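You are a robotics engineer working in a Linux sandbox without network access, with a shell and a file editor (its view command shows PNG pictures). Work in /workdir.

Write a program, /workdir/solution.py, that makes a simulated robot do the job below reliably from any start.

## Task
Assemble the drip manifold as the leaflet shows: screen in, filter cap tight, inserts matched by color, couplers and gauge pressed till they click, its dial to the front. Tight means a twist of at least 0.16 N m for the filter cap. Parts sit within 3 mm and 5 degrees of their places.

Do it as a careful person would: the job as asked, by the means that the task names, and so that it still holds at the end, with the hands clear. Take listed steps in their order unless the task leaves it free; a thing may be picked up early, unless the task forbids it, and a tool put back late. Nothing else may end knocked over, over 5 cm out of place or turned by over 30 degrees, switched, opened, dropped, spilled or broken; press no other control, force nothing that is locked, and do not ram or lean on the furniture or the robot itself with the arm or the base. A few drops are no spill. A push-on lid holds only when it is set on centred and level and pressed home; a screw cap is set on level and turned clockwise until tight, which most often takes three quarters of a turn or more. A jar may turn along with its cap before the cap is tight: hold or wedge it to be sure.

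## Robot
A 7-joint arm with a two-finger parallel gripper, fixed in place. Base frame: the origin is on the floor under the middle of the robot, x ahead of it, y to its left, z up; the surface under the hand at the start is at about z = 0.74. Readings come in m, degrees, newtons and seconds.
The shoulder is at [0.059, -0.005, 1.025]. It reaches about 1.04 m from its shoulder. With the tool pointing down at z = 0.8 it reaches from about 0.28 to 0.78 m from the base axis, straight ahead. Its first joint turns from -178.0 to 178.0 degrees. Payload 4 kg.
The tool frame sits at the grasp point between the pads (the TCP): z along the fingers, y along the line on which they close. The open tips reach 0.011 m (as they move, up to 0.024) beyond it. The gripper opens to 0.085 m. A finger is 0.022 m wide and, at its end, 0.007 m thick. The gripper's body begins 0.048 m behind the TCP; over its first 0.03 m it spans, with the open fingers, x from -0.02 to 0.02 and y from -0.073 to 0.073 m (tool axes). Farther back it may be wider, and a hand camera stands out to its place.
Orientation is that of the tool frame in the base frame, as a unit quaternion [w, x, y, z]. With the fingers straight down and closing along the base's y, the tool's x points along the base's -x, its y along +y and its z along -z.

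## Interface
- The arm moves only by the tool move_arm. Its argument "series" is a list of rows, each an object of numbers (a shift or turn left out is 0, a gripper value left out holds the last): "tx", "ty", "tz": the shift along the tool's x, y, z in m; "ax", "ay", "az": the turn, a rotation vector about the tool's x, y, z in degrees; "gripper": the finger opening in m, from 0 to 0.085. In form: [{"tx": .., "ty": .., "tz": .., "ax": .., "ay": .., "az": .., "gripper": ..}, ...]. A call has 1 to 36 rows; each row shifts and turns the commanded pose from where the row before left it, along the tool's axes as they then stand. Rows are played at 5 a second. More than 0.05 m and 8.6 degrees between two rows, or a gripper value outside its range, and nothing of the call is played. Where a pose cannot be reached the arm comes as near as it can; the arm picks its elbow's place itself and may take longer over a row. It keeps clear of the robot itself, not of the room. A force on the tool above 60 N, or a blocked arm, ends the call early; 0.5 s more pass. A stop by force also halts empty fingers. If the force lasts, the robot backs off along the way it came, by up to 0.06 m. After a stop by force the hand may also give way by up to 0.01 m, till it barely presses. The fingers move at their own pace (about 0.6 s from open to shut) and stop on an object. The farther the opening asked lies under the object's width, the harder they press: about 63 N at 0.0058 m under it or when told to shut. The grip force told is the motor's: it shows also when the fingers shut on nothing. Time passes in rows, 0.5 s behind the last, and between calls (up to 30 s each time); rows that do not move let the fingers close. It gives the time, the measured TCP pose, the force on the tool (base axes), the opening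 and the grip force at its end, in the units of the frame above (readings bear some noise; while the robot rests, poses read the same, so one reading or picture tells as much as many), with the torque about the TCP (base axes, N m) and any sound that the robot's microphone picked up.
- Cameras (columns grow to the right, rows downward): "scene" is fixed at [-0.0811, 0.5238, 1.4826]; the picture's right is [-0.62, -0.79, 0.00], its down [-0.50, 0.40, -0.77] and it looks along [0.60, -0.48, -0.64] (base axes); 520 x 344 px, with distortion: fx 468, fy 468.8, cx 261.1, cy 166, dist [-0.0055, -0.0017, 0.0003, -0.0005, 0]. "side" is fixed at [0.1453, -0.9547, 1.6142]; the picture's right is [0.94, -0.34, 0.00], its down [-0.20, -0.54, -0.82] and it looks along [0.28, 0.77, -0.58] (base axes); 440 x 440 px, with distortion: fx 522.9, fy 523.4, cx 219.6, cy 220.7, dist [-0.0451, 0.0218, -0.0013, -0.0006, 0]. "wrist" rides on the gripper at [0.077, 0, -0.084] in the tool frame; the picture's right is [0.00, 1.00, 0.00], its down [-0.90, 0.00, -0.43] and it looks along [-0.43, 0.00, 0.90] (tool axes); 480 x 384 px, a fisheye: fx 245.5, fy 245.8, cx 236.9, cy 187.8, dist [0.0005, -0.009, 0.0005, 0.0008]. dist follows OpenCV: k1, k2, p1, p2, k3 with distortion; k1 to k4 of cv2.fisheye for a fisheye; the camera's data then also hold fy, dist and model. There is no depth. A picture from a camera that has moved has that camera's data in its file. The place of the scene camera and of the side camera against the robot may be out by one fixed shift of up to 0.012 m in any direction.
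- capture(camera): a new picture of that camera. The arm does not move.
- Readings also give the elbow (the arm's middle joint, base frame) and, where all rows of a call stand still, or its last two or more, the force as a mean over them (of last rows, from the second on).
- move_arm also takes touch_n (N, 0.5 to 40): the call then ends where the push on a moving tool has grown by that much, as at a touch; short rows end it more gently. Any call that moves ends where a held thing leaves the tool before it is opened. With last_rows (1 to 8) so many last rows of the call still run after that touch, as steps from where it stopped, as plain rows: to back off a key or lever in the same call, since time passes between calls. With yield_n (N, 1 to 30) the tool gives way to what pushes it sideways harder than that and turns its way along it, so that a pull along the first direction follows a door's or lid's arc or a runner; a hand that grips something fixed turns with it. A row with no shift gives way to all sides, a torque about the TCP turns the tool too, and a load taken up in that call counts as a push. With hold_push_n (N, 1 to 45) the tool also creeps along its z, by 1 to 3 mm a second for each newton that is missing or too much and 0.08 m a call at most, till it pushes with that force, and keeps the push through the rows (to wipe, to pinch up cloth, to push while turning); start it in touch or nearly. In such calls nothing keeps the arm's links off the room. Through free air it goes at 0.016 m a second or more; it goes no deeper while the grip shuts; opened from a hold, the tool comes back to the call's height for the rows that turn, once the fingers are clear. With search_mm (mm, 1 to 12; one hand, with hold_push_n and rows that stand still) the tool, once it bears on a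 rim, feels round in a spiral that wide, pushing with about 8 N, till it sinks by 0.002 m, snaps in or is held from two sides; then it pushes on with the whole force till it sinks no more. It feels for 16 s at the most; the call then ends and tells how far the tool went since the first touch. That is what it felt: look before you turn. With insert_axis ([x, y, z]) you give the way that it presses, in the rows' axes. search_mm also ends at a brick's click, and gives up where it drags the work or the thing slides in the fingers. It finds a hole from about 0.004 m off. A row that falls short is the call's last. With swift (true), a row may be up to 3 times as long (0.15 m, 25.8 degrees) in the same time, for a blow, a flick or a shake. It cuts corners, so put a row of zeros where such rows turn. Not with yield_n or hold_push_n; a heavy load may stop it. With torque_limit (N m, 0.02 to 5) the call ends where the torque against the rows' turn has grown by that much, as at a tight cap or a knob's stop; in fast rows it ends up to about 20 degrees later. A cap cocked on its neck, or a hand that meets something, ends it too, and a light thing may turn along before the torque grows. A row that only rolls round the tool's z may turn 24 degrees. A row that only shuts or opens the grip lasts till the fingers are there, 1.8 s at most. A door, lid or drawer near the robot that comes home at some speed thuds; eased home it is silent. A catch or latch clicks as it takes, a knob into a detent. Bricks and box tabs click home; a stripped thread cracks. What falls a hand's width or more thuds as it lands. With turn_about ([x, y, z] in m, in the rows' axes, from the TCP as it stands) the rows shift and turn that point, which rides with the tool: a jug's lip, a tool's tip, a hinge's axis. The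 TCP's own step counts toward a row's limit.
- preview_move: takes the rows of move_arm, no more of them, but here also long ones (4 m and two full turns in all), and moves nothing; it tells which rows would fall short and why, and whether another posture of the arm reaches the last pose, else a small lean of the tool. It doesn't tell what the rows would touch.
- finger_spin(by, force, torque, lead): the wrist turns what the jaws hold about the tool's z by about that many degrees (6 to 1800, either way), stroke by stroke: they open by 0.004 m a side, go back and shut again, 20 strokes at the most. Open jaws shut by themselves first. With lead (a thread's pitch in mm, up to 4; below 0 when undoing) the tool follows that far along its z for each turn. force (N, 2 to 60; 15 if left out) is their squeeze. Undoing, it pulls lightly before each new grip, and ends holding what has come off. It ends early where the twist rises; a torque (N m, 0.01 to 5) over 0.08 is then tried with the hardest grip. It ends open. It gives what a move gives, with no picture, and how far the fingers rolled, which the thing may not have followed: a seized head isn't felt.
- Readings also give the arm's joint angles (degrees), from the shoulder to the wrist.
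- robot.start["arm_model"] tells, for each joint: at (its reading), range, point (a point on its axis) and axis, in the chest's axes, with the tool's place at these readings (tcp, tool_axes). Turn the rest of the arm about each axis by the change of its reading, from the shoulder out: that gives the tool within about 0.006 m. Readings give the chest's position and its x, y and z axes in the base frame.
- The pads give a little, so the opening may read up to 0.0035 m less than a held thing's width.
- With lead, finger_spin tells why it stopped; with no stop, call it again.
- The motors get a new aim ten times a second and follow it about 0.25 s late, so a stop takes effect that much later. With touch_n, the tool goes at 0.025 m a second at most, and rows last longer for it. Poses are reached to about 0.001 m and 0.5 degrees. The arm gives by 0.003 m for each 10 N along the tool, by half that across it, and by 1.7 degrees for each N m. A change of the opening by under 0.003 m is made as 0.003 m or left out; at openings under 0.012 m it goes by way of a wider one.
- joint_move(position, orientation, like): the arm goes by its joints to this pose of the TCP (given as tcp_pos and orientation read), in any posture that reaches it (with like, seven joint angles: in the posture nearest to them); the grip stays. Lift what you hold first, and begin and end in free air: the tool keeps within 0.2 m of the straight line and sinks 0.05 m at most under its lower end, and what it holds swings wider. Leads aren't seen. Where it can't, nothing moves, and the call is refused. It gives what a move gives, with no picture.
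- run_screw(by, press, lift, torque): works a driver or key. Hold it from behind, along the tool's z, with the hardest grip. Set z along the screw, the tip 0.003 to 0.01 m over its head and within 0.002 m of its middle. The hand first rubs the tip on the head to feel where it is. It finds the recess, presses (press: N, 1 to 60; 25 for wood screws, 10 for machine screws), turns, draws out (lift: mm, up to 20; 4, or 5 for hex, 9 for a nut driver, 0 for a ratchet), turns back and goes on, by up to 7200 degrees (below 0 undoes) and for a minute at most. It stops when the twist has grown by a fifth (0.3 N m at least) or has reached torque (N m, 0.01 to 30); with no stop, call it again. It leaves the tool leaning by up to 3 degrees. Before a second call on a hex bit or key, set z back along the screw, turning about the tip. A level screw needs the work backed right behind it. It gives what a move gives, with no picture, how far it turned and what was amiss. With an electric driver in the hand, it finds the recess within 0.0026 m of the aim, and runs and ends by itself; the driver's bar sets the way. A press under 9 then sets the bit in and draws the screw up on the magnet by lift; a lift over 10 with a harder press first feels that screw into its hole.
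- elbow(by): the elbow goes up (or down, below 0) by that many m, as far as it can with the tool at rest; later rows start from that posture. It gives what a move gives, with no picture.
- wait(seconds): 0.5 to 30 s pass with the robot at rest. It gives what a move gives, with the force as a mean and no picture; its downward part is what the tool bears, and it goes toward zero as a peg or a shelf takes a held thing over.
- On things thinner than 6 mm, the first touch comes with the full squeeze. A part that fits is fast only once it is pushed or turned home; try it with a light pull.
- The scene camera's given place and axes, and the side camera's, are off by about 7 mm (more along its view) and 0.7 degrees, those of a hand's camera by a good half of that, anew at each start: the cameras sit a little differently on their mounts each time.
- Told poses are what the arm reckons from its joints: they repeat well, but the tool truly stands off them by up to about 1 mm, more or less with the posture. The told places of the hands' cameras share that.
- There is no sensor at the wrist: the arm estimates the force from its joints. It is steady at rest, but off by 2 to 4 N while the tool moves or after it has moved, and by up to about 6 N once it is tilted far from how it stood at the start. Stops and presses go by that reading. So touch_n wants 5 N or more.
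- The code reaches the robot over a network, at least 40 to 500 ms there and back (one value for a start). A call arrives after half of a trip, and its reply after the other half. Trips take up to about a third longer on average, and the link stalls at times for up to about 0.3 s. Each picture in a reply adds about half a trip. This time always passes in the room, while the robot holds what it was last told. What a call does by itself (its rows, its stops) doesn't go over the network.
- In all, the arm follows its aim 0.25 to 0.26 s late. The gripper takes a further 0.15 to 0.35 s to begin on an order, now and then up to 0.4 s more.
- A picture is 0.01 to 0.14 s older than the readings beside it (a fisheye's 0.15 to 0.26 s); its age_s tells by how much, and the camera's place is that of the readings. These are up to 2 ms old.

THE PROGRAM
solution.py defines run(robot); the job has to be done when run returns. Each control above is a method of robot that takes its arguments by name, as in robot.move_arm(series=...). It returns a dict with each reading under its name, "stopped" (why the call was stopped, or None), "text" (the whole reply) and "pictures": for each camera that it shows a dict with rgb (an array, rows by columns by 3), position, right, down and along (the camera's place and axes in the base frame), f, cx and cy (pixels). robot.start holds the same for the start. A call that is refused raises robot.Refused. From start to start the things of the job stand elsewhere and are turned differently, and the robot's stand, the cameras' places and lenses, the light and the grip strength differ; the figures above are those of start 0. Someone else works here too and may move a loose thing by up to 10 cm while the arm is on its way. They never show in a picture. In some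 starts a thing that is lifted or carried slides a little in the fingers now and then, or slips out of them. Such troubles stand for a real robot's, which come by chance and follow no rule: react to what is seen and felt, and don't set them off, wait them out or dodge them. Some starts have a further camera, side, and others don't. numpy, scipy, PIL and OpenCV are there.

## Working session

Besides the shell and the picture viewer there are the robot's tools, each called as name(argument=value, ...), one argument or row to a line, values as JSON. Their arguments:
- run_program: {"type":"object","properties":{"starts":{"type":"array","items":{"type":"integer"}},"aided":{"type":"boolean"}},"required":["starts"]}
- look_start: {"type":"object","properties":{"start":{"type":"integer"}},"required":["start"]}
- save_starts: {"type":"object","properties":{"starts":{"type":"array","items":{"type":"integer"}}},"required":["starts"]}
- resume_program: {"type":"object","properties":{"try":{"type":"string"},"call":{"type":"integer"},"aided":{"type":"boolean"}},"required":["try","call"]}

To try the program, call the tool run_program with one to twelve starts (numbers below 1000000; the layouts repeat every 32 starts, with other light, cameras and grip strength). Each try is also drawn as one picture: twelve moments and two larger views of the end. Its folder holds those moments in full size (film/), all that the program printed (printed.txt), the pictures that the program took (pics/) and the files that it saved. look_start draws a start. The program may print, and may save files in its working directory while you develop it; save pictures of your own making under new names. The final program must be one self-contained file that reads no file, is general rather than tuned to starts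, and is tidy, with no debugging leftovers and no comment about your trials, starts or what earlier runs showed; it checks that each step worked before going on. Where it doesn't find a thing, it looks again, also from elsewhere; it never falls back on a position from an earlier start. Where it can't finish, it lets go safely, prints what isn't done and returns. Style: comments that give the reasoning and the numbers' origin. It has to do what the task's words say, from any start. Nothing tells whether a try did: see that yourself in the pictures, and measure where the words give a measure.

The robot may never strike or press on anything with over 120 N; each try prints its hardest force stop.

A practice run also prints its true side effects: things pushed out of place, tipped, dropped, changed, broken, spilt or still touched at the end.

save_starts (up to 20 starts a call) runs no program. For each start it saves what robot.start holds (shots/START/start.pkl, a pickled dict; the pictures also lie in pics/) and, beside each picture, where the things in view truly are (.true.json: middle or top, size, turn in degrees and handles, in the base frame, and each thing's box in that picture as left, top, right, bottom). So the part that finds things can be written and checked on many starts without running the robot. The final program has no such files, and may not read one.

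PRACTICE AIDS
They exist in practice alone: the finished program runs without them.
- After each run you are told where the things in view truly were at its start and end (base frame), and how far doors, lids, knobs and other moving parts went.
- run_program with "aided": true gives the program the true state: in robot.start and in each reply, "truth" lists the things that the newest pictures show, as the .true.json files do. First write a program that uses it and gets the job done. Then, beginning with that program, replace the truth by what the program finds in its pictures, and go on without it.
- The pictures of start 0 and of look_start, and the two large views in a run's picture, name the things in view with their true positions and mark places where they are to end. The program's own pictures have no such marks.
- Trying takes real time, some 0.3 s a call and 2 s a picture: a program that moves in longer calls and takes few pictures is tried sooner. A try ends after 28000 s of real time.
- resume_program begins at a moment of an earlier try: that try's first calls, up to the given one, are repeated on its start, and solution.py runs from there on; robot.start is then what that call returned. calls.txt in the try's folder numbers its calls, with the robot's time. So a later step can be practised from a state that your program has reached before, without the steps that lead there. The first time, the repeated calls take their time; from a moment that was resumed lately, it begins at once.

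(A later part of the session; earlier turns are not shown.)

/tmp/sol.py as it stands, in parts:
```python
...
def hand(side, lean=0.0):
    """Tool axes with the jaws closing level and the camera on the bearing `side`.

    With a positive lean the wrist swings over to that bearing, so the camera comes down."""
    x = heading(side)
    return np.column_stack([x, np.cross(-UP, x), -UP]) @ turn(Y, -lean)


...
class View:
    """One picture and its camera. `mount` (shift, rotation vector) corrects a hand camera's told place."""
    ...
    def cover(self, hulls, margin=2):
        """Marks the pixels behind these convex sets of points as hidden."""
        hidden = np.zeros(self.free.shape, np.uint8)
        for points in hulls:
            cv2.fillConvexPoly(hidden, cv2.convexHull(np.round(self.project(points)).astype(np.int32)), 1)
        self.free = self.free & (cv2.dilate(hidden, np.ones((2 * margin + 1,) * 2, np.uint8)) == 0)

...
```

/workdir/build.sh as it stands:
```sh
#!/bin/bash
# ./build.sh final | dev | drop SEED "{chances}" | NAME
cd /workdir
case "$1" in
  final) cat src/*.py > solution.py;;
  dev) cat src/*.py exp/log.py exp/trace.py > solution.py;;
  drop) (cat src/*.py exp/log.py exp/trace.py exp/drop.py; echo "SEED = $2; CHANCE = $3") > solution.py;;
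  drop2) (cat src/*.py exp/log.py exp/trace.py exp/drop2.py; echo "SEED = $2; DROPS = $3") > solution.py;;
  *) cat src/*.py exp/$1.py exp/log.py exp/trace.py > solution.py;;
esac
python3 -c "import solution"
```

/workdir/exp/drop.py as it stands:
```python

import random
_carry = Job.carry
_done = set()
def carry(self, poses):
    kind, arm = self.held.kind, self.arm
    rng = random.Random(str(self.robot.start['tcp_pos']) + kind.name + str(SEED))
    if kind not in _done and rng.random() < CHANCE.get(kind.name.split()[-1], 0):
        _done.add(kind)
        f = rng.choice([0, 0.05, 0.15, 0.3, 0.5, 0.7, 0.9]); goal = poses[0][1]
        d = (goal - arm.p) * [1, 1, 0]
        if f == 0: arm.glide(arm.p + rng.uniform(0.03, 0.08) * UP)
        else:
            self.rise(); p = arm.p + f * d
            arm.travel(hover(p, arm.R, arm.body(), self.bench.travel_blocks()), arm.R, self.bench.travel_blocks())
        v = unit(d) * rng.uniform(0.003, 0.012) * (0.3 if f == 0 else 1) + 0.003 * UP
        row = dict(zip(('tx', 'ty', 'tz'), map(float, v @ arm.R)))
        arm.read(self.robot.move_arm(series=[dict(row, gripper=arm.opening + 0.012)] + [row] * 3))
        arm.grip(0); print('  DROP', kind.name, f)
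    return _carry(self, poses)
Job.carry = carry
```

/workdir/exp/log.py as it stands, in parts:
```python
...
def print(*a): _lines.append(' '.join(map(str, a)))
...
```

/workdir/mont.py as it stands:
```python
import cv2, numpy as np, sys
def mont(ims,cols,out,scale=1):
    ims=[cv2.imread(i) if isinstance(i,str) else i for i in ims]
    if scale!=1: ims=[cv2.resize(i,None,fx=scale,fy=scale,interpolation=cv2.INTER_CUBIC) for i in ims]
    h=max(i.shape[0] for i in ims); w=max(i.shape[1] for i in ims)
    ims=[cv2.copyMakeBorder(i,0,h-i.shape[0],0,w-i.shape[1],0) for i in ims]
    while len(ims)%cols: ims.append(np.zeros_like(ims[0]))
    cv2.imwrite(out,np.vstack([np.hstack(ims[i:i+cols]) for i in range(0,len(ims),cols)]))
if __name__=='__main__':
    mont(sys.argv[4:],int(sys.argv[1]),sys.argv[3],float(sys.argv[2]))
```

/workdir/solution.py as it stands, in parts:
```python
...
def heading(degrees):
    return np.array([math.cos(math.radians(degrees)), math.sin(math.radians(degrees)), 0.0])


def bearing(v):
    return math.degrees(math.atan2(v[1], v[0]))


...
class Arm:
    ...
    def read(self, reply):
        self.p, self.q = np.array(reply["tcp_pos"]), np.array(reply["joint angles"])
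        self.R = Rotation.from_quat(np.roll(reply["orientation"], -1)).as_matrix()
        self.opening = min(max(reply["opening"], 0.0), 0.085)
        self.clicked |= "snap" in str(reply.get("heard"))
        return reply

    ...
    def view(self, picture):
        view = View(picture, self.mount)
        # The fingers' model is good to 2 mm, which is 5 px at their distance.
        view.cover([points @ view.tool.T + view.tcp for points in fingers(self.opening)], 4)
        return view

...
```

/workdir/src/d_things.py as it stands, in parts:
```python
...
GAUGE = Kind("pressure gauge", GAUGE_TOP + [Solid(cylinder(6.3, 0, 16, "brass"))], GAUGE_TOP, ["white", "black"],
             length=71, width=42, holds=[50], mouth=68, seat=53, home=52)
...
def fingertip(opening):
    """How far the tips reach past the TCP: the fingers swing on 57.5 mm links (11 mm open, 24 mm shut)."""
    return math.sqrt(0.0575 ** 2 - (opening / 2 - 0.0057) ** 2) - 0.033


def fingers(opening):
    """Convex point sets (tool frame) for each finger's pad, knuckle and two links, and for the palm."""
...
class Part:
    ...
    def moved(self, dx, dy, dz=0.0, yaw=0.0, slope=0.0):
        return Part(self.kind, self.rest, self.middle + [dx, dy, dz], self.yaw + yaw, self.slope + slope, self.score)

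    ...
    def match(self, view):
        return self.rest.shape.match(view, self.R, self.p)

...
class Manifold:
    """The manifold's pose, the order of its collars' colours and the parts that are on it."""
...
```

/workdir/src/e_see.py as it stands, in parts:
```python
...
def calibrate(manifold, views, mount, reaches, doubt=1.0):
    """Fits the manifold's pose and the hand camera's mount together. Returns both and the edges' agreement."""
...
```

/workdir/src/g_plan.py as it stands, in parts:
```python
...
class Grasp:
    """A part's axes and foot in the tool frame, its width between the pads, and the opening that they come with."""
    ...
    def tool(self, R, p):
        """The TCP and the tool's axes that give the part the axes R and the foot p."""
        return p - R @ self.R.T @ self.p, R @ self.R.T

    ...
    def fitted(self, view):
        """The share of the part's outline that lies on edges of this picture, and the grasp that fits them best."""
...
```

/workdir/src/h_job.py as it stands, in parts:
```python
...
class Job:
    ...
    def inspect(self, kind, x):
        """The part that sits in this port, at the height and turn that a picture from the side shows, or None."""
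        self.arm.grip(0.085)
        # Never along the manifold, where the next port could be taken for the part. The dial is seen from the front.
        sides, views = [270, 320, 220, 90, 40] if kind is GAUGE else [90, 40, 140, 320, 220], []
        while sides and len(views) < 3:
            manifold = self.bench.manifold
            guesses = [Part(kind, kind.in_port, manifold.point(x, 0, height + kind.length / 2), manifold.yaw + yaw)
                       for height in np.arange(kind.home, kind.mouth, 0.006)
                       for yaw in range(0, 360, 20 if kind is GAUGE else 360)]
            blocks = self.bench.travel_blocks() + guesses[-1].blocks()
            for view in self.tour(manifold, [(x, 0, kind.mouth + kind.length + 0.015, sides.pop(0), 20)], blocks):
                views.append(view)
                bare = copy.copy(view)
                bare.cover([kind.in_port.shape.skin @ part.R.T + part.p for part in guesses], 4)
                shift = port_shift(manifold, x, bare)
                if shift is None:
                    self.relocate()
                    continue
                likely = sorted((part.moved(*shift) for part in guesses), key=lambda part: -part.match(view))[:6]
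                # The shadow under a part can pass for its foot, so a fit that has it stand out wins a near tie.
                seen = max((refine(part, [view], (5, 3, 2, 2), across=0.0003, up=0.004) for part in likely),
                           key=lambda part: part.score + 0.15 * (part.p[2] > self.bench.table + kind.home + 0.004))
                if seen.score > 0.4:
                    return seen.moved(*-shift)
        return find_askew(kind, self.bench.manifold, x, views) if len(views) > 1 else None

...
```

```bash
cd /workdir && sed -n '/^def fit_edges/,$p' src/c_fit.py; cat src/f_move.py
```

```text
def fit_edges(sights, x, spread, reaches=(8, 5, 3, 2, 2)):
    """Least squares of outlines against the pictures' edges, starting at x and held to it within `spread`.

    sights(x) lists (shape, view, axes, position). Returns x and the share of the outlines that lies on an edge."""
    start, x, spread = np.array(x, float), np.array(x, float), np.array(spread, float)
    agree = 0.0
    for reach in reaches:
        found = []
        for shape, view, R, p in sights(x):
            points, pixels, normals, step = shape.outline(view, R, p)
            offset, contrast = find_edges(view, pixels, normals, step, reach)
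            found.append((points, normals, pixels + offset[:, None] * normals, contrast))
        contrast = np.concatenate([f[3] for f in found])
        if len(contrast) < 8:
            return x, 0.0

        def misses(y):
            return np.concatenate([((view.project(points @ R.T + p) - edge) * normals).sum(1)
                                   for (_, view, R, p), (points, normals, edge, _) in zip(sights(y), found)])

        miss = misses(x)
        J = np.column_stack([(misses(x + 0.01 * d) - miss) / 0.01 for d in np.diag(spread)])
        move, left = np.zeros(len(x)), miss
        for tolerance in (reach, reach / 2, reach / 4, reach / 4):
            weight = np.minimum(contrast / 0.4, 1) ** 2 / (1 + (left / tolerance) ** 2) ** 2
            move = -np.linalg.solve(J.T @ (J * weight[:, None]) + np.eye(len(x)), J.T @ (weight * miss) + (x - start) / spread)
            left = miss + J @ move
        x = x + move * spread
        agree = float(np.mean((np.abs(left) < 1.0) & (contrast > 0.12)))
    return x, agree


# ---- Moving

TABLE = 0.74  # as told; the survey measures it
LOOSE_HEIGHT = 0.08  # no loose part stands higher; they may be moved at any time, so all travel stays above
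TRAVEL_GAP = 0.015
SIGHT_GAP = 0.015  # more height over a port, so that the camera sees the part's foot clear of the port behind it
TOUCH = 8.0  # N; the force reading is off by up to 4 N in motion


class Trouble(Exception):
    """A step went otherwise than planned, and may be tried again."""


class Hopeless(Exception):
    """The job can't be finished."""


def layer(top):
    """Everything below this height, as an obstacle."""
    return Block(np.eye(3), [0, 0, top - 1], [3, 3, 1])


@functools.lru_cache(maxsize=None)
def hand_points(millimetres):
    return np.vstack(fingers(millimetres / 1000) + [HAND_BODY])


def gaps(points, blocks):
    """The least distance from the points to each block; a thinned set will do for the far ones."""
    rough = [block.distance(points[::23]).min() for block in blocks]
    return np.array([block.distance(points).min() if gap < 0.07 else gap for block, gap in zip(blocks, rough)])


def hover(p, R, body, blocks):
    """The lowest place straight above p from where the hand can travel."""
    points, rise = body @ R.T + p, 0.0
    while rise < 0.3 and (missing := TRAVEL_GAP - gaps(points + rise * UP, blocks).min()) > 0:
        rise += max(missing, 0.004)
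    return p + rise * UP


class Arm:
    """The robot's controls in the base frame, with the latest readings."""

    def __init__(self, robot):
        self.robot, self.kinematics, self.mount = robot, Kinematics(robot.start), np.zeros(6)
        self.load = np.zeros((0, 3))  # points on what the fingers hold, in the tool frame
        self.clicked = False
        self.read(robot.start)

    def read(self, reply):
        self.p, self.q = np.array(reply["tcp_pos"]), np.array(reply["joint angles"])
        self.R = Rotation.from_quat(np.roll(reply["orientation"], -1)).as_matrix()
        self.opening = min(max(reply["opening"], 0.0), 0.085)
        self.clicked |= "snap" in str(reply.get("heard"))
        return reply

    def body(self):
        return np.vstack([hand_points(round(1000 * self.opening)), self.load])

    def view(self, picture):
        view = View(picture, self.mount)
        # The fingers' model is good to 2 mm, which is 5 px at their distance.
        view.cover([points @ view.tool.T + view.tcp for points in fingers(self.opening)], 4)
        return view

    def mask_load(self, view):
        view.cover([self.load @ view.tool.T + view.tcp] if len(self.load) else [], 4)
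        return view

    def look(self):
        self.read(self.robot.wait(seconds=0.5))  # the picture is up to 0.26 s old
        return self.view(self.robot.capture(camera="wrist")["pictures"]["wrist"])

    def grip(self, opening):
        self.read(self.robot.move_arm(series=[{"gripper": float(np.clip(opening, 0, 0.085))}, {"tz": 0.0}]))

    def rows(self, way, count):
        return [dict(zip(("tx", "ty", "tz"), map(float, way @ self.R / count)))] * count

    def glide(self, p, R=None, touch=None):
        """In a straight line to this pose. Returns why it stopped early, if it did."""
        twist = rotvec(self.R.T @ (self.R if R is None else R))
        step = 0.005 if touch else 0.025
        count = max(math.ceil(np.linalg.norm(p - self.p) / step), math.ceil(np.degrees(np.linalg.norm(twist)) / 6), 1)
        count, rows = min(count, 35), []
        for i in range(count):
            shift = (p - self.p) / count @ self.R @ cv2.Rodrigues(twist * i / count)[0]
            rows.append(dict(zip(("tx", "ty", "tz", "ax", "ay", "az"), map(float, [*shift, *np.degrees(twist / count)]))))
        guard = {"touch_n": touch} if touch else {}
        return self.read(self.robot.move_arm(series=rows + [{"tz": 0.0}], **guard))["stopped"]

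    def push(self, force, way=-UP, **options):
        """Creeps this way till it pushes with the force, and eases off again."""
        axis = (way @ self.R).tolist()
        self.read(self.robot.move_arm(series=[{"tz": 0.0}] * 10, hold_push_n=min(force, 45), insert_axis=axis, **options))
        if force > 45 and not self.clicked:
            # That is the most the arm holds by itself. The rest comes from its give, 0.3 mm for each newton.
            self.read(self.robot.move_arm(series=self.rows(0.0003 * (force - 45) * way, 3) + [{"tz": 0.0}] * 3))
        self.read(self.robot.move_arm(series=[{"tz": 0.0}] * 6, hold_push_n=3, insert_axis=axis))

    def press(self, force):
        """Bears straight down on what it touches already.

        As the joints give, an aim straight down also pushes outward with 0.3 of the force, and cocks a tall part."""
        self.push(force, unit(-UP - 0.3 * heading(bearing(self.p - self.kinematics.shoulder))))

    def slide(self, way, force):
        """Moves by this much at 12 mm a second while pressing down."""
        rows = self.rows(way, math.ceil(np.linalg.norm(way) / 0.0025)) + [{"tz": 0.0}] * 3
        self.read(self.robot.move_arm(series=rows, hold_push_n=force, insert_axis=(-UP @ self.R).tolist()))

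    def rise(self, blocks):
        """Straight up till the hand is clear of the blocks."""
        if gaps(self.body() @ self.R.T + self.p, blocks).min() < TRAVEL_GAP - 0.003:
            self.glide(hover(self.p, self.R, self.body(), blocks))

    def raised(self, p, R, height):
        """The pose lifted to this height and drawn toward the shoulder until it can be reached, with its joints."""
        p, inward = np.array([p[0], p[1], height]), -heading(bearing(p - self.kinematics.shoulder))
        for shift in np.arange(0, 0.25, 0.02):
            q = self.kinematics.posture(p + shift * inward, R)
            if q is not None:
                return p + shift * inward, R, q
        return None

    def least_gap(self, postures, blocks):
        """The hand's least distance from the blocks while the joints turn evenly from posture to posture."""
        body, least = self.body(), np.inf
        for a, b in zip(postures, postures[1:]):
            for q in np.linspace(a, b, 2 + int(np.abs(b - a).max() / 2.5)):
                p, R = self.kinematics.forward(q)[:2]
                least = min(least, gaps(body @ R.T + p, blocks).min())
        return least

    def travel(self, p, R, blocks):
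        """By the joints to a pose in free air, over the lowest way that stays clear of the blocks."""
        goal = self.kinematics.posture(p, R)
        if goal is None or self.least_gap([goal, goal], blocks) < TRAVEL_GAP / 2:
            raise Trouble("a pose is out of reach")
        self.rise(blocks)
        needed = max(min(TRAVEL_GAP, *(self.least_gap([q, q], blocks) for q in (self.q, goal))) - 0.003, 0.003)
        for height in min(self.p[2], p[2]) + np.arange(0, 0.45, 0.025):
            way = [self.raised(*end, height) for end in ((self.p, self.R), (p, R)) if end[0][2] < height - 0.01]
            way.append((p, R, goal))
            if None not in way and self.least_gap([self.q] + [q for _, _, q in way], blocks) > needed:
                break
        else:
            raise Trouble("no free way")
        for pose in way:
            self.swing(*pose)

    def swing(self, p, R, q, splits=3):
        """One move by the joints. It is refused if it bows too far from the straight line, and is then made in halves."""
        orientation = np.roll(Rotation.from_matrix(R).as_quat(), 1)
        try:
            reply = self.read(self.robot.joint_move(position=p.tolist(), orientation=orientation.tolist(), like=q.tolist()))
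        except self.robot.Refused as refusal:
            if not splits:
                raise Trouble(str(refusal)) from refusal
            middle = (self.q + q) / 2
            self.swing(*self.kinematics.forward(middle)[:2], middle, splits - 1)
            return self.swing(p, R, q, splits - 1)
        if reply["stopped"]:
            raise Trouble(reply["stopped"])
```

```bash
cd /workdir && cat t_held.py; cat dev.py | head -40; cat > t_700.py <<'E'
from t_held import *
import json,glob
from PIL import Image
def load(f):
    d=json.load(open(f[:-4]+'.json')); d['rgb']=np.array(Image.open(f).convert('RGB')); return d
fs=sorted(glob.glob('runs/036_start700030/pics/*_wrist.png'))
V=[View(load(f)) for f in fs[1:13]]
for v in V: v.cover([p@v.tool.T+v.tcp for p in fingers(0.085)],4)
m=Manifold([0.59,0.14,0.74],-90,('red','green','blue')); m,mount,a=calibrate(m,V,np.zeros(6),(10,6,4,3,2,2)); print(m.p,mount,a)
out=[]
for k in (349,424,469):
  pic=load('runs/036_start700030/pics/%d_wrist.png'%k)
  for side in (0,180):
    R=hand(side+90).T; g=Grasp(GAUGE,R,np.array([0,0,fingertip(.042)-.009])-.05*R[:,2],.042,.058)
    v=View(pic,mount); v.cover([p@v.tool.T+v.tcp for p in fingers(.0419)],4)
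    print(k,side,g.R[:,1].round(1),[round(g.moved(np.r_[-s*v.tool[2]*[1,0,1],0,0,0]).fitted(v)[0],2) for s in (0,.006,.012)], 'match',round(g.kind.shape.match(v,v.tool@g.R,v.tcp+v.tool@g.p),2))
    out.append(dict(run='036',call=k,pic=pic,mount=mount,arm_opening=.0419,kind=GAUGE.name,R=g.R,p=g.p,width=.042,opening=.058))
pickle.dump(out,open('held_700.pkl','wb'))
E
python t_700.py
```

```text
import sys,pickle,random,time
import numpy as np
ns={}; exec(''.join(open(f).read() for f in sorted(__import__('glob').glob('src/*.py'))),ns); globals().update(ns)
KINDS={k.name:k for k in [SCREEN,CAP,COUPLER,GAUGE,*INSERTS.values()]}
def cases():
    for f in ('held0.pkl','held1.pkl'):
        for c in pickle.load(open(f,'rb')):
            v=View(c['pic'],c['mount']); v.cover([p@v.tool.T+v.tcp for p in fingers(c['arm_opening'])],4)
            yield c,v,Grasp(KINDS[c['kind']],c['R'],c['p'],c['width'],c['opening'])
def err(a,b):
    return 1000*np.linalg.norm(a.p-b.p), np.degrees(np.arccos(np.clip(a.R[:,2]@b.R[:,2],-1,1)))
if __name__=='__main__':
    rows={}
    for c,v,g in cases():
        t=time.time(); s,h=g.refined(v); dt=time.time()-t
        wrong=[]
        for x in ([0,0,0,0,.2,0],[0,0,0,0,-.2,0],[0,0,0,0,.9,0],[0,0,0,0,-.9,0],[.006,0,0,0,0,0],[-.006,0,0,0,0,0],[0,0,.008,0,0,0],[0,0,-.008,0,0,0]):
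            s2,h2=g.moved(np.array(x,float)).refined(v); e=err(h2,h)
            if e[0]>2.5 or e[1]>4: wrong.append(s2)
        rows.setdefault(c['kind'].split()[-1],[]).append((s,g.match(v),max(wrong,default=0),g.lean))
    for k,r in rows.items():
        r=np.array(r); print(k,len(r),'score',np.sort(r[:,0]).round(2)[[0,1,len(r)//2,-1]],'match',np.sort(r[:,1]).round(2)[[0,len(r)//2]],'wrong',np.sort(r[:,2]).round(2)[[len(r)//2,-2,-1]],'margin',np.sort(r[:,0]-r[:,2]).round(2)[:3])
    print(dt)
import glob,pickle,sys,time
exec(''.join(open(f).read() for f in sorted(glob.glob('/workdir/src/*.py'))))
from mont import mont
np.set_printoptions(precision=4,suppress=True,linewidth=170)
def load(run): return pickle.load(open(glob.glob(f'/workdir/runs/{run}*/log.pkl')[0],'rb'))
def bgr(v): return np.ascontiguousarray(v.rgb[...,::-1].astype(np.uint8))
def overlay(view,sights,scale=3,box=None,reach=2):
    im=cv2.resize(bgr(view),None,fx=scale,fy=scale,interpolation=cv2.INTER_CUBIC)
    allp=[]
    for shape,R,p in sights:
        pts,px,n,st=shape.outline(view,R,p); off,con=find_edges(view,px,n,st,reach); allp.append(px)
        for a,o,c in zip(px,off,con):
            cv2.circle(im,tuple(np.round(((a+0.5)*scale-0.5)*8).astype(int).tolist()),6,(0,255,0) if abs(o)<0.5 and c>0.12 else (0,255,255) if abs(o)<1 and c>0.12 else (255,0,255),-1,cv2.LINE_AA,3)
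    if box:
        allp=np.vstack(allp)
        c=((allp.min(0)+allp.max(0))/2*scale).astype(int) if len(allp) else np.array([240,190])*scale
        im=cv2.copyMakeBorder(im,box,box,box,box,0)[c[1]+box//2:c[1]+box//2+box,c[0]+box//2:c[0]+box//2+box]
    return im
def locate(shape,P):
    # (solid, segment, share, angle) for points on the shape
    best=np.full(len(P),np.inf); out=np.zeros((len(P),4))
    for si,s in enumerate(shape.solids):
        q=(P-s.at)@s.axes; r=np.hypot(q[:,0],q[:,1]); h=q[:,2]; a=np.arctan2(q[:,1],q[:,0])
        for k in range(len(s.r)-1):
            d=np.array([s.r[k+1]-s.r[k],s.h[k+1]-s.h[k]]); f=np.clip(((r-s.r[k])*d[0]+(h-s.h[k])*d[1])/(d@d),0,1)
            e=np.hypot(r-s.r[k]-f*d[0],h-s.h[k]-f*d[1]); m=e<best-1e-9
            best[m]=e[m]; out[m]=np.c_[np.full(len(P),si),np.full(len(P),k),f,a][m]
    return out
def place(shape,loc):
    P=np.zeros((len(loc),3))
    for si,s in enumerate(shape.solids):
        m=loc[:,0]==si; k=loc[m,1].astype(int); f=loc[m,2]; a=loc[m,3]
        r=s.r[k]*(1-f)+s.r[k+1]*f; h=s.h[k]*(1-f)+s.h[k+1]*f
        P[m]=np.c_[r*np.cos(a),r*np.sin(a),h]@s.axes.T+s.at
    return P
def fit_shape(build,params,sights,x,spread,reaches=(5,4,3,2,2,2),psig=2.0):
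    # build(dict)->shape ; sights(x)->[(view,R,p)]
    names=list(params); n=len(x); z0=np.r_[x,[params[k] for k in names]]; z=z0.copy(); sp=np.r_[spread,[psig]*len(names)]
    for reach in reaches:
        sh=build(dict(zip(names,z[n:]))); found=[]
[0.58963747 0.14077687 0.73966979] [-0.00089423  0.00436996  0.00410469 -0.00427681  0.00554119  0.00279352] 0.668013856812933
349 0 [ 1. -0.  0.] [0.0, 0.4, 0.48] match 0.49
349 180 [-1.  0.  0.] [0.0, 0.24, 0.26] match 0.19
424 0 [ 1. -0.  0.] [0.77, 0.77, 0.74] match 0.88
424 180 [-1.  0.  0.] [0.39, 0.42, 0.03] match 0.35
469 0 [ 1. -0.  0.] [0.67, 0.76, 0.75] match 0.76
469 180 [-1.  0.  0.] [0.37, 0.4, 0.41] match 0.29
```

```bash
cd /workdir && cp solution.py final_solution_v2.py && python - <<'E'
s=open('src/h_job.py').read()
old="""                if seen.score > 0.4:
                    return seen.moved(*-shift)
"""
new="""                # Within 30 degrees of edge-on, the gauge's dial can't be told from its back.
                edge_on = kind is GAUGE and abs(seen.R[:, 1] @ heading(bearing(view.eye - seen.p))) < 0.5
                if seen.score > 0.4 and not edge_on:
                    return seen.moved(*-shift)
"""
assert old in s
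open('src/h_job.py','w').write(s.replace(old,new))
E
cat src/d_things.py src/e_see.py
```

```text
# ---- The parts, the manifold and the hand

UPRIGHT, LYING = np.eye(3), turn(X, -90)


def cylinder(radius, low, high, paint):
    return [(0, low, paint), (radius, low, paint), (radius, high, paint), (0, high, paint)]


def above(height, profile):
    """The stretch of a profile that stands out of a hole which is this deep."""
    kept = [point for point in profile if point[1] > height]
    radius, _, paint = profile[-len(kept) - 1]
    return Solid([(radius, height, paint)] + kept)


class Rest:
    """A way to lie: the part's axes, the height of its middle (mm), what shows of it, and whether its turn matters."""

    def __init__(self, R, height, shape, turns=False):
        self.R, self.height, self.shape, self.turns = R, height / 1000, shape, turns
        self.lies = abs(R[2, 2]) < 0.5


class Kind:
    """A sort of part. Its frame has the origin at the foot and z toward the top. Sizes come in mm.

    proud: what shows of it in its port. keys: the paints that it is spotted by. width: across the grip.
    holds: where on the axis the pads may bear, the best first. mouth, seat, home: the foot's height over the table
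    where it meets its port, where it rests in it loosely, and where it ends. reversible: both ends are alike."""

    def __init__(self, name, solids, proud, keys, length, width, holds, mouth, seat, home, reversible=False):
        self.name, self.shape, self.keys, self.reversible = name, Shape(solids), keys, reversible
        self.length, self.width, self.holds = length / 1000, width / 1000, np.array(holds) / 1000
        self.mouth, self.seat, self.home = mouth / 1000, seat / 1000, home / 1000
        self.release = self.mouth - 0.007 if width < 20 else self.seat  # let go 7 mm deep, a small part slides in by itself
        self.standing, self.lying = Rest(UPRIGHT, length / 2, self.shape), Rest(LYING, width / 2, self.shape, turns=True)
        self.in_port = Rest(UPRIGHT, seat + length / 2, Shape(proud or solids, "plate"))
        self.askew = Rest(UPRIGHT, mouth + length / 2, Shape(solids, "plate"), turns=True)
        self.in_holder, self.rests = None, [self.standing, self.lying]
        self.stages = [self.standing, self.lying]  # how it may be laid down for a new grip


# The profiles were measured in close-ups from several sides, the depths by touch.
SCREEN_PROFILE = [
    (0, 0, "yellow_foot"), (11, 0, "yellow_foot"), (12.9, 2.4, "yellow_foot"), (12.9, 8.5, "yellow_foot"), (12.2, 8.5, "mesh"),
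    (12.2, 61.5, "yellow"), (12.9, 61.5, "yellow"), (12.9, 67.6, "yellow"), (11, 70, "yellow"), (0, 70, "")]
SCREEN = Kind("filter screen", [Solid(SCREEN_PROFILE)], [above(46, SCREEN_PROFILE)], ["yellow"],
              length=70, width=26, holds=[62], mouth=78, seat=32, home=32, reversible=True)
CAP = Kind("filter cap", [Solid([
    (0, 36, "bore"), (20.3, 36, "bore"), (20.3, 0, "black"), (24, 0, "black"), (23.9, 30.3, "black"), (22.1, 37.5, "black"),
    (20.8, 40.7, "black"), (14, 44, "black"), (0, 44, "")])],
    None, ["black"], length=44, width=48, holds=[20], mouth=78, seat=72.8, home=64)
CAP.rests.append(Rest(turn(X, 180), 22, CAP.shape))
COUPLER = Kind("hose coupler", [Solid([
    (0, 18, "orange"), (12.5, 18, "orange"), (12.5, 0, "orange"), (16.9, 0, "orange"), (16.9, 24.5, "black"),
    (15.3, 24.5, "black"), (15.3, 37.1, "black"), (12.4, 40.8, "black"), (3.8, 41.8, "black"), (3.8, 46.6, "black"),
    (4.7, 48.9, "black"), (3.5, 56.1, "black"), (0, 56.1, "")])],
    None, ["orange"], length=56, width=33.5, holds=[16], mouth=92, seat=59.5, home=58)

# The gauge's dial faces its own -y, so that it sits on the manifold with the manifold's axes.
GAUGE_TOP = [
    Solid([(0, -10, "black"), (20.8, -10, "black"), (20.8, 10, "black"), (18.1, 10.1, "white"), (0, 10.1, "")], (0, 0, 50.2), -Y),
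    Solid([(6, 16, "brass"), (9.4, 16, "brass"), (9.4, 23, "brass"), (5, 23, "black"), (5, 30, "")])]
GAUGE = Kind("pressure gauge", GAUGE_TOP + [Solid(cylinder(6.3, 0, 16, "brass"))], GAUGE_TOP, ["white", "black"],
             length=71, width=42, holds=[50], mouth=68, seat=53, home=52)
# The holder is 22 mm high; the gauge stands 6 mm over the table in it and the inserts 5 mm.
GAUGE.in_holder, GAUGE.in_port.turns = Rest(UPRIGHT, 6 + 35.5, Shape(GAUGE_TOP, "wood"), turns=True), True
# Out of it, the gauge lies on its back, on its face, or on its rim with the stem sloping down by 16 degrees.
GAUGE.rests = [GAUGE.in_holder] + [Rest(turn(X, slope) @ LYING @ turn(UP, roll), height, GAUGE.shape, turns=True)
                                   for roll, slope, height in ((0, 0, 10), (180, 0, 10), (90, 16, 16.5), (-90, 16, 16.5))]
GAUGE.stages = GAUGE.rests[1:3]


def insert(c):
    profile = [(0, 0, "hole"), (1.75, 0, c), (5.5, 0, c), (6.9, 2, c), (6.9, 29.8, c), (5.5, 32, c),
               (1.75, 32, "hole"), (0, 32, "")]
    kind = Kind(c + " insert", [Solid(profile)], [above(17.5, profile)], [c],
                length=32, width=14, holds=[26, 16], mouth=78, seat=60, home=60, reversible=True)
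    kind.in_holder = Rest(UPRIGHT, 5 + 16, Shape([above(17, profile)], "wood"))
    kind.rests.insert(0, kind.in_holder)
    return kind


INSERTS = {colour: insert(colour) for colour in ("red", "green", "blue")}

# The manifold's frame: origin on the table under the plate's middle, x from the filter to the outlets, -y to the front.
INLET_X, FILTER_X, GAUGE_X, OUTLETS_X, COLLAR_HEIGHT = -0.187, -0.125, -0.045, (0.03, 0.095, 0.16), 0.055


def manifold_solids(colours):
    solids = [
        Solid([(24, 10, "grey"), (24, 64, "grey"), (20, 64, "grey"), (20, 78, "grey"), (14.5, 78, "hole"),
               (14.5, 32, "hole"), (0, 32, "")], 1000 * FILTER_X * X),
        Solid([(11.8, 38, "brass"), (11.8, 68, "brass"), (7, 68, "brass_hole"), (7, 48, "brass_hole"), (0, 48, "")],
              1000 * GAUGE_X * X),
        Solid([(12.5, -175, "grey"), (12.5, -140, "")], (0, 0, 32.5), X),
        Solid([(12.5, -110, "grey"), (12.5, 195, "")], (0, 0, 32.5), X),
        Solid(cylinder(17, -199.7, -174, "brass"), (0, 0, 32.5), X)]
    for x, c in zip(OUTLETS_X, colours):
        solids.append(Solid(cylinder(17.9, 49, 58, c), 1000 * x * X))
        solids.append(Solid([(12, 58, "grey"), (12, 75.8, "grey"), (10.5, 77.3, "grey"), (7.2, 77.3, "hole"), (7.2, 60, "hole"),
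                             (0, 60, "")], 1000 * x * X))
    return solids + [Solid([(3.5, 10.6, "screw"), (0, 10.6, "")], (x, y, 0)) for x in (-189.6, 189.6) for y in (-35, 35)]


def prism(outline, half_x, spacing=0.007):
    """Points throughout a four-cornered (y, z) outline in mm that is drawn out along x."""
    a, b, c, d = np.array(outline) / 1000
    x = np.array(half_x if np.ndim(half_x) else (-half_x, half_x)) / 1000
    counts = [2 + int(size / spacing) for size in (np.linalg.norm(b - a), np.linalg.norm(d - a), x[1] - x[0])]
    s, t, u = np.meshgrid(*(np.linspace(0, 1, n) for n in counts))
    surface = (s % 1 == 0) | (t % 1 == 0) | (u % 1 == 0)
    s, t, u = (w[surface][:, None] for w in (s, t, u))
    return np.hstack([x[0] + u * (x[1] - x[0]), (1 - t) * (a + s * (b - a)) + t * (d + s * (c - d))])


def fingertip(opening):
    """How far the tips reach past the TCP: the fingers swing on 57.5 mm links (11 mm open, 24 mm shut)."""
    return math.sqrt(0.0575 ** 2 - (opening / 2 - 0.0057) ** 2) - 0.033


def fingers(opening):
    """Convex point sets (tool frame) for each finger's pad, knuckle and two links, and for the palm."""
    y, z = 500 * opening, 1000 * fingertip(opening)
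    one = [prism([(y, z), (y + 7, z), (y + 13, z - 38), (y, z - 38)], 11, 0.005),
           prism([(y + 2, z - 37), (y + 31, z - 43), (y + 31, z - 57), (y + 2, z - 52)], 13.5),
           prism([(y + 1, z - 41), (y + 14, z - 41), (20, -81), (6, -75)], 19.5),
           prism([(y + 19, z - 45), (y + 32, z - 47), (69, -92), (55, -90)], 19.5)]
    return one + [points * [1, -1, 1] for points in one] + [prism([(-40, -64), (40, -64), (40, -90), (-40, -90)], 30, 0.01)]


# Behind the fingers, as the fixed cameras show it: the gripper's base and wrist, the hand camera,
# the housing above that camera, and a small box opposite.
HAND_BODY = np.vstack([
    prism([(-38, -88), (38, -88), (42, -330), (-42, -330)], 42, 0.016),
    prism([(-15, -74), (15, -74), (15, -112), (-15, -112)], (62, 104), 0.01),
    prism([(-48, -130), (48, -130), (48, -175), (-48, -175)], (40, 88), 0.014),
    prism([(-22, -84), (22, -84), (22, -132), (-22, -132)], (-63, -40), 0.01)])


class Part:
    """A loose part as it rests: the place of its middle, its turn about the vertical and, if it leans on something, its slope."""

    def __init__(self, kind, rest, middle, yaw=0.0, slope=0.0, score=0.0):
        self.kind, self.rest, self.middle, self.yaw, self.slope = kind, rest, np.array(middle, float), yaw, slope
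        self.R = turn(UP, yaw) @ turn(X, slope) @ rest.R
        self.p = self.middle - self.R[:, 2] * kind.length / 2
        self.score = score

    def moved(self, dx, dy, dz=0.0, yaw=0.0, slope=0.0):
        return Part(self.kind, self.rest, self.middle + [dx, dy, dz], self.yaw + yaw, self.slope + slope, self.score)

    def readings(self):
        """Itself and, if it lies and either end may serve as its foot, the same part the other way round."""
        return [self, self.moved(0, 0, 0, 180, -2 * self.slope)] if self.kind.reversible and self.rest.lies else [self]

    def sight(self, view):
        return self.rest.shape, view, self.R, self.p

    def match(self, view):
        return self.rest.shape.match(view, self.R, self.p)

    def skin(self):
        return self.kind.shape.skin @ self.R.T + self.p

    def blocks(self):
        return [solid.block(self.R, self.p) for solid in self.kind.shape.solids]

    def fits_between(self, blocks):
        """Blocks are wider than what they enclose, so it may reach 8 mm into one."""
        return all(block.distance(self.middle) > 0.003 and block.distance(self.skin()).min() > -0.008 for block in blocks)


class Manifold:
    """The manifold's pose, the order of its collars' colours and the parts that are on it."""

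    def __init__(self, p, yaw, colours):
        self.p, self.yaw, self.colours = np.array(p, float), yaw, colours
        self.R = turn(UP, yaw)
        self.shape = Shape(manifold_solids(colours), "plate")

    def at(self, p, yaw):
        other = copy.copy(self)
        other.p, other.yaw, other.R = np.array(p, float), yaw, turn(UP, yaw)
        return other

    def point(self, x, y, z):
        return self.p + self.R @ [x, y, z]

    def add(self, kind, x):
        for solid in kind.shape.solids:
            placed = copy.copy(solid)
            placed.at = solid.at + [x, 0, kind.home]
            self.shape.solids.append(placed)

    def plate(self):
        return Block(self.R, self.point(0, 0, 0.005), [0.21, 0.05, 0.0055])

    def blocks(self):
        return [self.plate()] + [solid.block(self.R, self.p) for solid in self.shape.solids if solid.r.max() > 0.005]


# ---- Finding things

def rough_manifold(view, table):
    """The manifold to about 2 cm from one picture: three collars in an evenly spaced row, brass at one end."""
    def places(look, height):
        found = [(view.on_level(centre, table + height), area) for centre, area in view.blobs(look)]
        # From 40 mm2, as half of a collar is hidden by its outlet, to a little over a whole collar.
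        return [p for p, area in found if 4e-5 < area * (np.linalg.norm(p - view.eye) / view.f[0]) ** 2 < 1.6e-3]

    collars = {colour: places(PAINTS[colour][1][0], COLLAR_HEIGHT) for colour in INSERTS}
    brass, pitch = places(YELLOW, COLLAR_HEIGHT), OUTLETS_X[1] - OUTLETS_X[0]
    best, least = None, 0.04
    for colours in itertools.permutations(collars):
        for first, middle, last in itertools.product(*(collars[c] for c in colours)):
            along = unit(last - first + 1e-9)
            miss = np.linalg.norm(middle - along * pitch - first) + np.linalg.norm(middle + along * pitch - last)
            for x in (GAUGE_X, INLET_X):
                expected = middle + along * (x - OUTLETS_X[1])
                miss += min([np.linalg.norm(p - expected) for p in brass] + [0.09]) / 4
            if miss < least:
                origin = (first + middle + last) / 3 - along * OUTLETS_X[1] - COLLAR_HEIGHT * UP
                best, least = (origin, bearing(along), colours), miss
    return best and Manifold(*best)


def calibrate(manifold, views, mount, reaches, doubt=1.0):
    """Fits the manifold's pose and the hand camera's mount together. Returns both and the edges' agreement."""
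    def sights(x):
        for view in views:
            view.remount(x[4:])
        return [(manifold.shape, view, turn(UP, x[3]), x[:3]) for view in views]

    # The mount is told to within about 4 mm and 0.4 degrees; `doubt` is the share of that which is still open.
    spread = [0.01, 0.01, 0.005, 2.0] + [0.004 * doubt] * 3 + [0.007 * doubt] * 3
    x, agree = fit_edges(sights, np.r_[manifold.p, manifold.yaw, mount], spread, reaches)
    sights(x)
    return manifold.at(x[:3], x[3]), x[4:], agree


def port_shift(manifold, x, view):
    """How far this picture shows a port off its known place, as the told pose errs by a millimetre with the posture.

    None if the manifold isn't there."""
    pivot = manifold.point(x, 0, 0.07)

    def sights(y):
        R = cv2.Rodrigues(y[3:])[0]
        return [(manifold.shape, view, R @ manifold.R, pivot + y[:3] + R @ (manifold.p - pivot))]

    y, agree = fit_edges(sights, np.zeros(6), [0.001] * 3 + [0.002] * 3, (4, 3, 2, 2))
    return y[:3] if agree > 0.35 else None


def refine(part, views, reaches, across=0.004, up=0.0005, slope=1e-3):
    """The part's place fitted to these pictures; its score joins the match of colours and of edges."""
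    spread = [across, across, up, 10.0 if part.rest.turns else 1e-3, slope]
    x, agree = fit_edges(lambda x: [part.moved(*x).sight(view) for view in views], np.zeros(5), spread, reaches)
    part = part.moved(*x)
    part.score = agree * np.mean([part.match(view) for view in views])
    return part


def spot(kind, view, bench):
    """Guesses for parts of this kind: each patch of a key colour, tried in every way that it can lie."""
    found = []
    for key, centre, area in [(PAINT[key], *blob) for key in kind.keys for blob in view.blobs(PAINTS[key][1][0])]:
        ground = view.on_level(centre, bench.table + kind.width / 2)
        # The patch covers between a tenth of the part's cross-section and a little more than its side.
        size = area * (np.linalg.norm(ground - view.eye) / view.f[0]) ** 2
        if not (bench.plausible(ground) and 0.1 * kind.width ** 2 < size < 1.6 * kind.width * kind.length):
            continue
        for rest in kind.rests:
            guesses = []
            for yaw in range(0, 360, 20) if rest.turns else [0]:
                level = bench.table + rest.height
                part = Part(kind, rest, view.on_level(centre, level), yaw)
                pixels, paints, cell = rest.shape.render(view, part.R, part.p)
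                pixels = pixels[(paints == key) | (paints == PAINT["bore"])]
                if 0.4 * area < len(pixels) * cell < 2.5 * area:
                    part = part.moved(*(part.middle - view.on_level(pixels.mean(0), level)))
                    guesses.append((part.match(view), part))
            match, part = max(guesses, key=lambda guess: guess[0], default=(0, None))
            if match > 0.55:
                found.append(refine(part, [view], (4, 2, 2)))
    return [part for part in found if part.score > 0.3]


def triangulate(guess, source, views, bench):
    """A guess from one picture, fitted to two. A dropped part may lie on the plate or the holder, or lean on either."""
    def fit(part, count, reaches, **freedom):
        return refine(part, sorted(views, key=part.match)[-count:], reaches, **freedom)

    def resting(slope, floor):
        """The guess at this slope, slid along its line of sight till its lowest point is at this height."""
        part = guess.moved(0, 0, slope=slope)
        level = part.middle[2] + floor - part.skin()[:, 2].min()
        return part.moved(*(source.on_level(source.project(part.middle), level) - part.middle))

    def gap(part):
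        return min(box.distance(part.skin()).min() for box in bench.supports())

    def merit(part):
        return part.score + 40 * min(gap(part) + 0.001, 0)  # nothing sinks into a box; a millimetre is error

    flat = fit(guess, 2, (3, 2, 2))
    if guess.rest is guess.kind.in_holder or gap(flat) > 0.01:
        return flat
    # Two pictures can leave the height open, so a third helps to decide.
    rivals = [fit(part, 3, (5, 3, 2, 2)) for box in bench.supports() for part in [resting(0, box.centre[2] + box.half[2])]
              if box.distance(np.array([*part.middle[:2], box.centre[2]])) < 0]
    slopes = [resting(slope, bench.table) for slope in (-40, -20, 20, 40) if guess.rest.lies]
    slopes = [fit(part, 3, (5, 3, 2, 2), up=0.002, slope=6.0) for part in slopes if abs(gap(part)) < 0.006]
    best = max(rivals + [part for part in slopes if gap(part) < 0.003], key=merit, default=None)
    return best if best and merit(best) > merit(fit(flat, 3, (2,))) + 0.03 else flat


def reconsider(part, views, table):
    """The best of all turns and ways to lie on this spot. Highlights on black plastic can mislead the first guess."""
    pair = sorted(views, key=part.match)[-2:]
    rivals = [Part(part.kind, rest, [*part.middle[:2], table + rest.height], yaw)
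              for rest in part.kind.rests for yaw in range(0, 360, 30 if rest.turns else 360)]
    best = max((refine(rival, pair, (5, 3, 2, 2)) for rival in rivals if rival.match(pair[1]) > 0.4),
               key=lambda rival: rival.score, default=part)
    return best if best.score > part.score + 0.1 else part


def detect(kinds, views, bench):
    """The loose parts that these pictures bear out best, at most one for each entry of `kinds`."""
    guesses = [(part, view) for kind in dict.fromkeys(kinds) for view in views for part in spot(kind, view, bench)]
    tried, ranked = [], []
    for guess, source in sorted(guesses, key=lambda entry: -entry[0].score):
        if any(guess.rest is other.rest and np.abs(guess.p - other.p).max() < 0.006 and abs(wrap(guess.yaw - other.yaw)) < 30
               for other in tried):
            continue
        tried.append(guess)
        # Two pictures have to agree, which a print on the leaflet or a wrong way of lying can't bring about.
        showing = [view for view in views if view.faces(guess.middle)]
        if len(showing) >= 2:
            part = triangulate(guess, source, showing, bench)
            # Rivals for one spot are ranked by all pictures. The usual way to stand wins a near tie,
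            # as a cap looks much the same either way up.
            rank = part.score / 2 + np.mean([part.match(view) for view in showing]) + 0.06 * (part.rest is part.kind.rests[0])
            ranked.append((rank, part, showing))
    wanted, taken, found = list(kinds), bench.manifold.blocks(), []
    for _, part, showing in sorted(ranked, key=lambda entry: -entry[0]):
        if part.kind in wanted and part.score > 0.25 and part.fits_between(taken):
            part = part if part.score > 0.6 else reconsider(part, showing, bench.table)
            if part.score > 0.35 and part.fits_between(taken) and bench.plausible(part.middle):
                wanted.remove(part.kind)
                taken += part.blocks()
                found.append(part)
    return found


def find_askew(kind, manifold, x, views):
    """A part that has jammed at a slant in the mouth of its port, or None."""
    guesses = []
    for yaw, slope, depth in itertools.product(range(0, 360, 30), (-15, 15), (0.003, 0.009, 0.015)):
        axis = turn(UP, yaw) @ turn(X, slope) @ UP
        guesses.append(Part(kind, kind.askew, manifold.point(x, 0, kind.mouth) + (kind.length / 2 - depth) * axis, yaw, slope))
    likely = sorted(guesses, key=lambda part: -sum(part.match(view) for view in views))[:6]
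    fits = [refine(part, views, (5, 3, 2, 2), across=0.002, up=0.004, slope=6.0) for part in likely]
    best = max(fits, key=lambda part: part.score)
    return best if best.score > 0.35 else None


def find_leaflet(views, manifold):
    """The leaflet as blocks: an A3 sheet that leans back by 27 degrees, sought behind the manifold."""
    width, height, lean = 0.42, 0.297, turn(X, -27)
    rim = np.array([(s * width / 2, 0, t * height, s, 0, 0) for s in (-1, 1) for t in np.linspace(0.05, 0.95, 10)]
                   + [(s * width / 2, 0, t * height, 0, 0, 2 * t - 1) for t in (0, 1) for s in np.linspace(-0.9, 0.9, 12)])
    inside, outside = ((rim[:, :3] + k * rim[:, 3:]) @ lean.T for k in (-0.008, 0.012))
    papers = [cv2.GaussianBlur(np.clip(0.5 * view.shade - 3 * view.warmth, 0, 0.5), (0, 0), 1.5) for view in views]

    def contrast(poses):
        total = np.zeros(len(poses))
        R = np.array([manifold.R @ turn(UP, yaw) for yaw in poses[:, 2]])
        foot = manifold.p + poses[:, :2] @ manifold.R[:, :2].T
        for view, paper in zip(views, papers):
            a, b = (view.project(np.einsum("nij,kj->nki", R, points) + foot[:, None]) for points in (inside, outside))
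            total += ((view.at(paper, a) - view.at(paper, b)) * (view.shows(a) & view.shows(b))).sum(1)
        best = np.argmax(total)
        return poses[best], R[best], foot[best]

    def grid(centre, halves, steps):
        return np.array(list(itertools.product(*(np.arange(c - h, c + h + s / 2, s) for c, h, s in zip(centre, halves, steps)))))

    rough = contrast(grid((0.05, 0.22, 0), (0.25, 0.15, 30), (0.0125, 0.0125, 3)))[0]
    _, R, foot = contrast(grid(rough, (0.015, 0.015, 3), (0.003, 0.003, 1)))
    # 10 mm are added all round for the error of this search; the prop behind the sheet is 0.19 m deep.
    sheet = Block(R @ lean, foot + R @ lean @ [0, 0, height / 2], [width / 2 + 0.01, 0.012, height / 2 + 0.01])
    return [sheet, Block(R, foot + R @ [0, 0.13, 0.06], [width / 2 + 0.01, 0.07, 0.06])]


def find_hose(views, manifold):
    """The coil of hose as a block (0.33 m across, 0.085 m high): the ring that most pictures show as green."""
    steps = np.arange(-0.8, 0.8, 0.01)
    cells = np.stack([*np.meshgrid(steps, steps), np.full((len(steps),) * 2, 0.05)], -1) + manifold.p
    green = np.zeros(cells.shape[:2], np.float32)
    for view in views:
        pixels = view.project(cells)
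        green += view.shows(pixels) & (view.at(view.looks, pixels) == GREEN)
    ring = np.abs(np.hypot(*np.mgrid[-17:18, -17:18]) - 14) < 2.5
    votes = cv2.filter2D(green, -1, (ring / ring.sum()).astype(np.float32), borderType=cv2.BORDER_CONSTANT)
    best = np.unravel_index(np.argmax(votes), votes.shape)
    return [Block(np.eye(3), cells[best] - 0.007 * UP, [0.175, 0.045])] if votes[best] > 0.3 else []
```

```bash
cd /workdir && ./build.sh final && awk 'length>130' solution.py | wc -l
```

```text
0
```

run_program(
  starts=[700030,2148],
)

```text
start 700030: the program ran to its end; ended at 685 s after 330 calls; force stops 0; side effects: none; picture: runs/037_start700030/film.png
truly, at the start (base frame, m): filter screen middle [0.46, 0.343, 0.775], turned -65.0 degrees; red flow insert middle [0.634, -0.127, 0.761], turned -93.0 degrees; green flow insert middle [0.542, -0.121, 0.761], turned -93.0 degrees; blue flow insert middle [0.588, -0.124, 0.761], turned -93.0 degrees; filter cap middle [0.644, 0.411, 0.762], turned -98.0 degrees; pressure gauge middle [0.686, -0.13, 0.781], turned -93.0 degrees; hose coupler middle [0.455, -0.121, 0.756], turned -11.0 degrees; hose coupler middle [0.556, -0.214, 0.768], turned -56.0 degrees; hose coupler middle [0.725, -0.218, 0.756], turned -122.0 degrees; parts holder middle [0.614, -0.125, 0.751], turned -93.0 degrees
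truly, at the end (base frame, m): filter screen middle [0.59, 0.266, 0.807], turned -77.0 degrees; red flow insert middle [0.59, 0.11, 0.816], turned -63.0 degrees; green flow insert middle [0.591, 0.045, 0.816], turned -78.0 degrees; blue flow insert middle [0.59, -0.02, 0.816], turned -77.0 degrees; filter cap middle [0.59, 0.265, 0.826], turned -110.0 degrees; pressure gauge middle [0.59, 0.185, 0.828], turned -92.0 degrees; hose coupler middle [0.59, 0.11, 0.826], turned 33.0 degrees; hose coupler middle [0.59, 0.045, 0.826], turned 34.0 degrees; hose coupler middle [0.59, -0.02, 0.826], turned -166.0 degrees; drip manifold middle [0.59, 0.14, 0.779], turned -90.0 degrees; leaflet middle [0.893, 0.063, 0.873], turned -82.0 degrees; parts holder middle [0.614, -0.125, 0.751], turned -93.0 degrees
filter screen fitted
filter cap fitted
red insert fitted
green insert fitted
blue insert fitted
hose coupler fitted
hose coupler fitted
hose coupler fitted
pressure gauge fitted

start 2148: the program ran to its end; ended at 787 s after 363 calls; force stops 0; side effects: none; picture: runs/037_start2148/film.png
truly, at the start (base frame, m): filter screen middle [0.508, 0.425, 0.775], turned -66.0 degrees; red flow insert middle [0.661, -0.13, 0.761], turned -91.0 degrees; green flow insert middle [0.569, -0.128, 0.761], turned -91.0 degrees; blue flow insert middle [0.615, -0.129, 0.761], turned -91.0 degrees; filter cap middle [0.688, 0.444, 0.762], turned -68.0 degrees; pressure gauge middle [0.713, -0.131, 0.781], turned -91.0 degrees; hose coupler middle [0.555, -0.209, 0.756], turned -96.0 degrees; hose coupler middle [0.592, -0.266, 0.768], turned -97.0 degrees; hose coupler middle [0.741, -0.254, 0.756], turned -29.0 degrees; drip manifold middle [0.64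, 0.14, 0.779], turned -90.0 degrees
truly, at the end (base frame, m): filter screen middle [0.641, 0.265, 0.807], turned -81.0 degrees; red flow insert middle [0.64, 0.11, 0.816], turned -61.0 degrees; green flow insert middle [0.641, 0.045, 0.816], turned -76.0 degrees; blue flow insert middle [0.641, -0.02, 0.816], turned -76.0 degrees; filter cap middle [0.64, 0.265, 0.826], turned -71.0 degrees; pressure gauge middle [0.64, 0.185, 0.828], turned -91.0 degrees; hose coupler middle [0.64, 0.11, 0.826], turned 39.0 degrees; hose coupler middle [0.64, 0.045, 0.826], turned -8.0 degrees; hose coupler middle [0.64, -0.02, 0.826], turned -166.0 degrees; drip manifold middle [0.64, 0.14, 0.779], turned -90.0 degrees; leaflet middle [0.929, 0.054, 0.873], turned -79.0 degrees; parts holder middle [0.641, -0.129, 0.751], turned -91.0 degrees
filter screen fitted
filter cap fitted
red insert fitted
green insert fitted
blue insert fitted
hose coupler fitted
hose coupler fitted
hose coupler fitted
pressure gauge fitted
```

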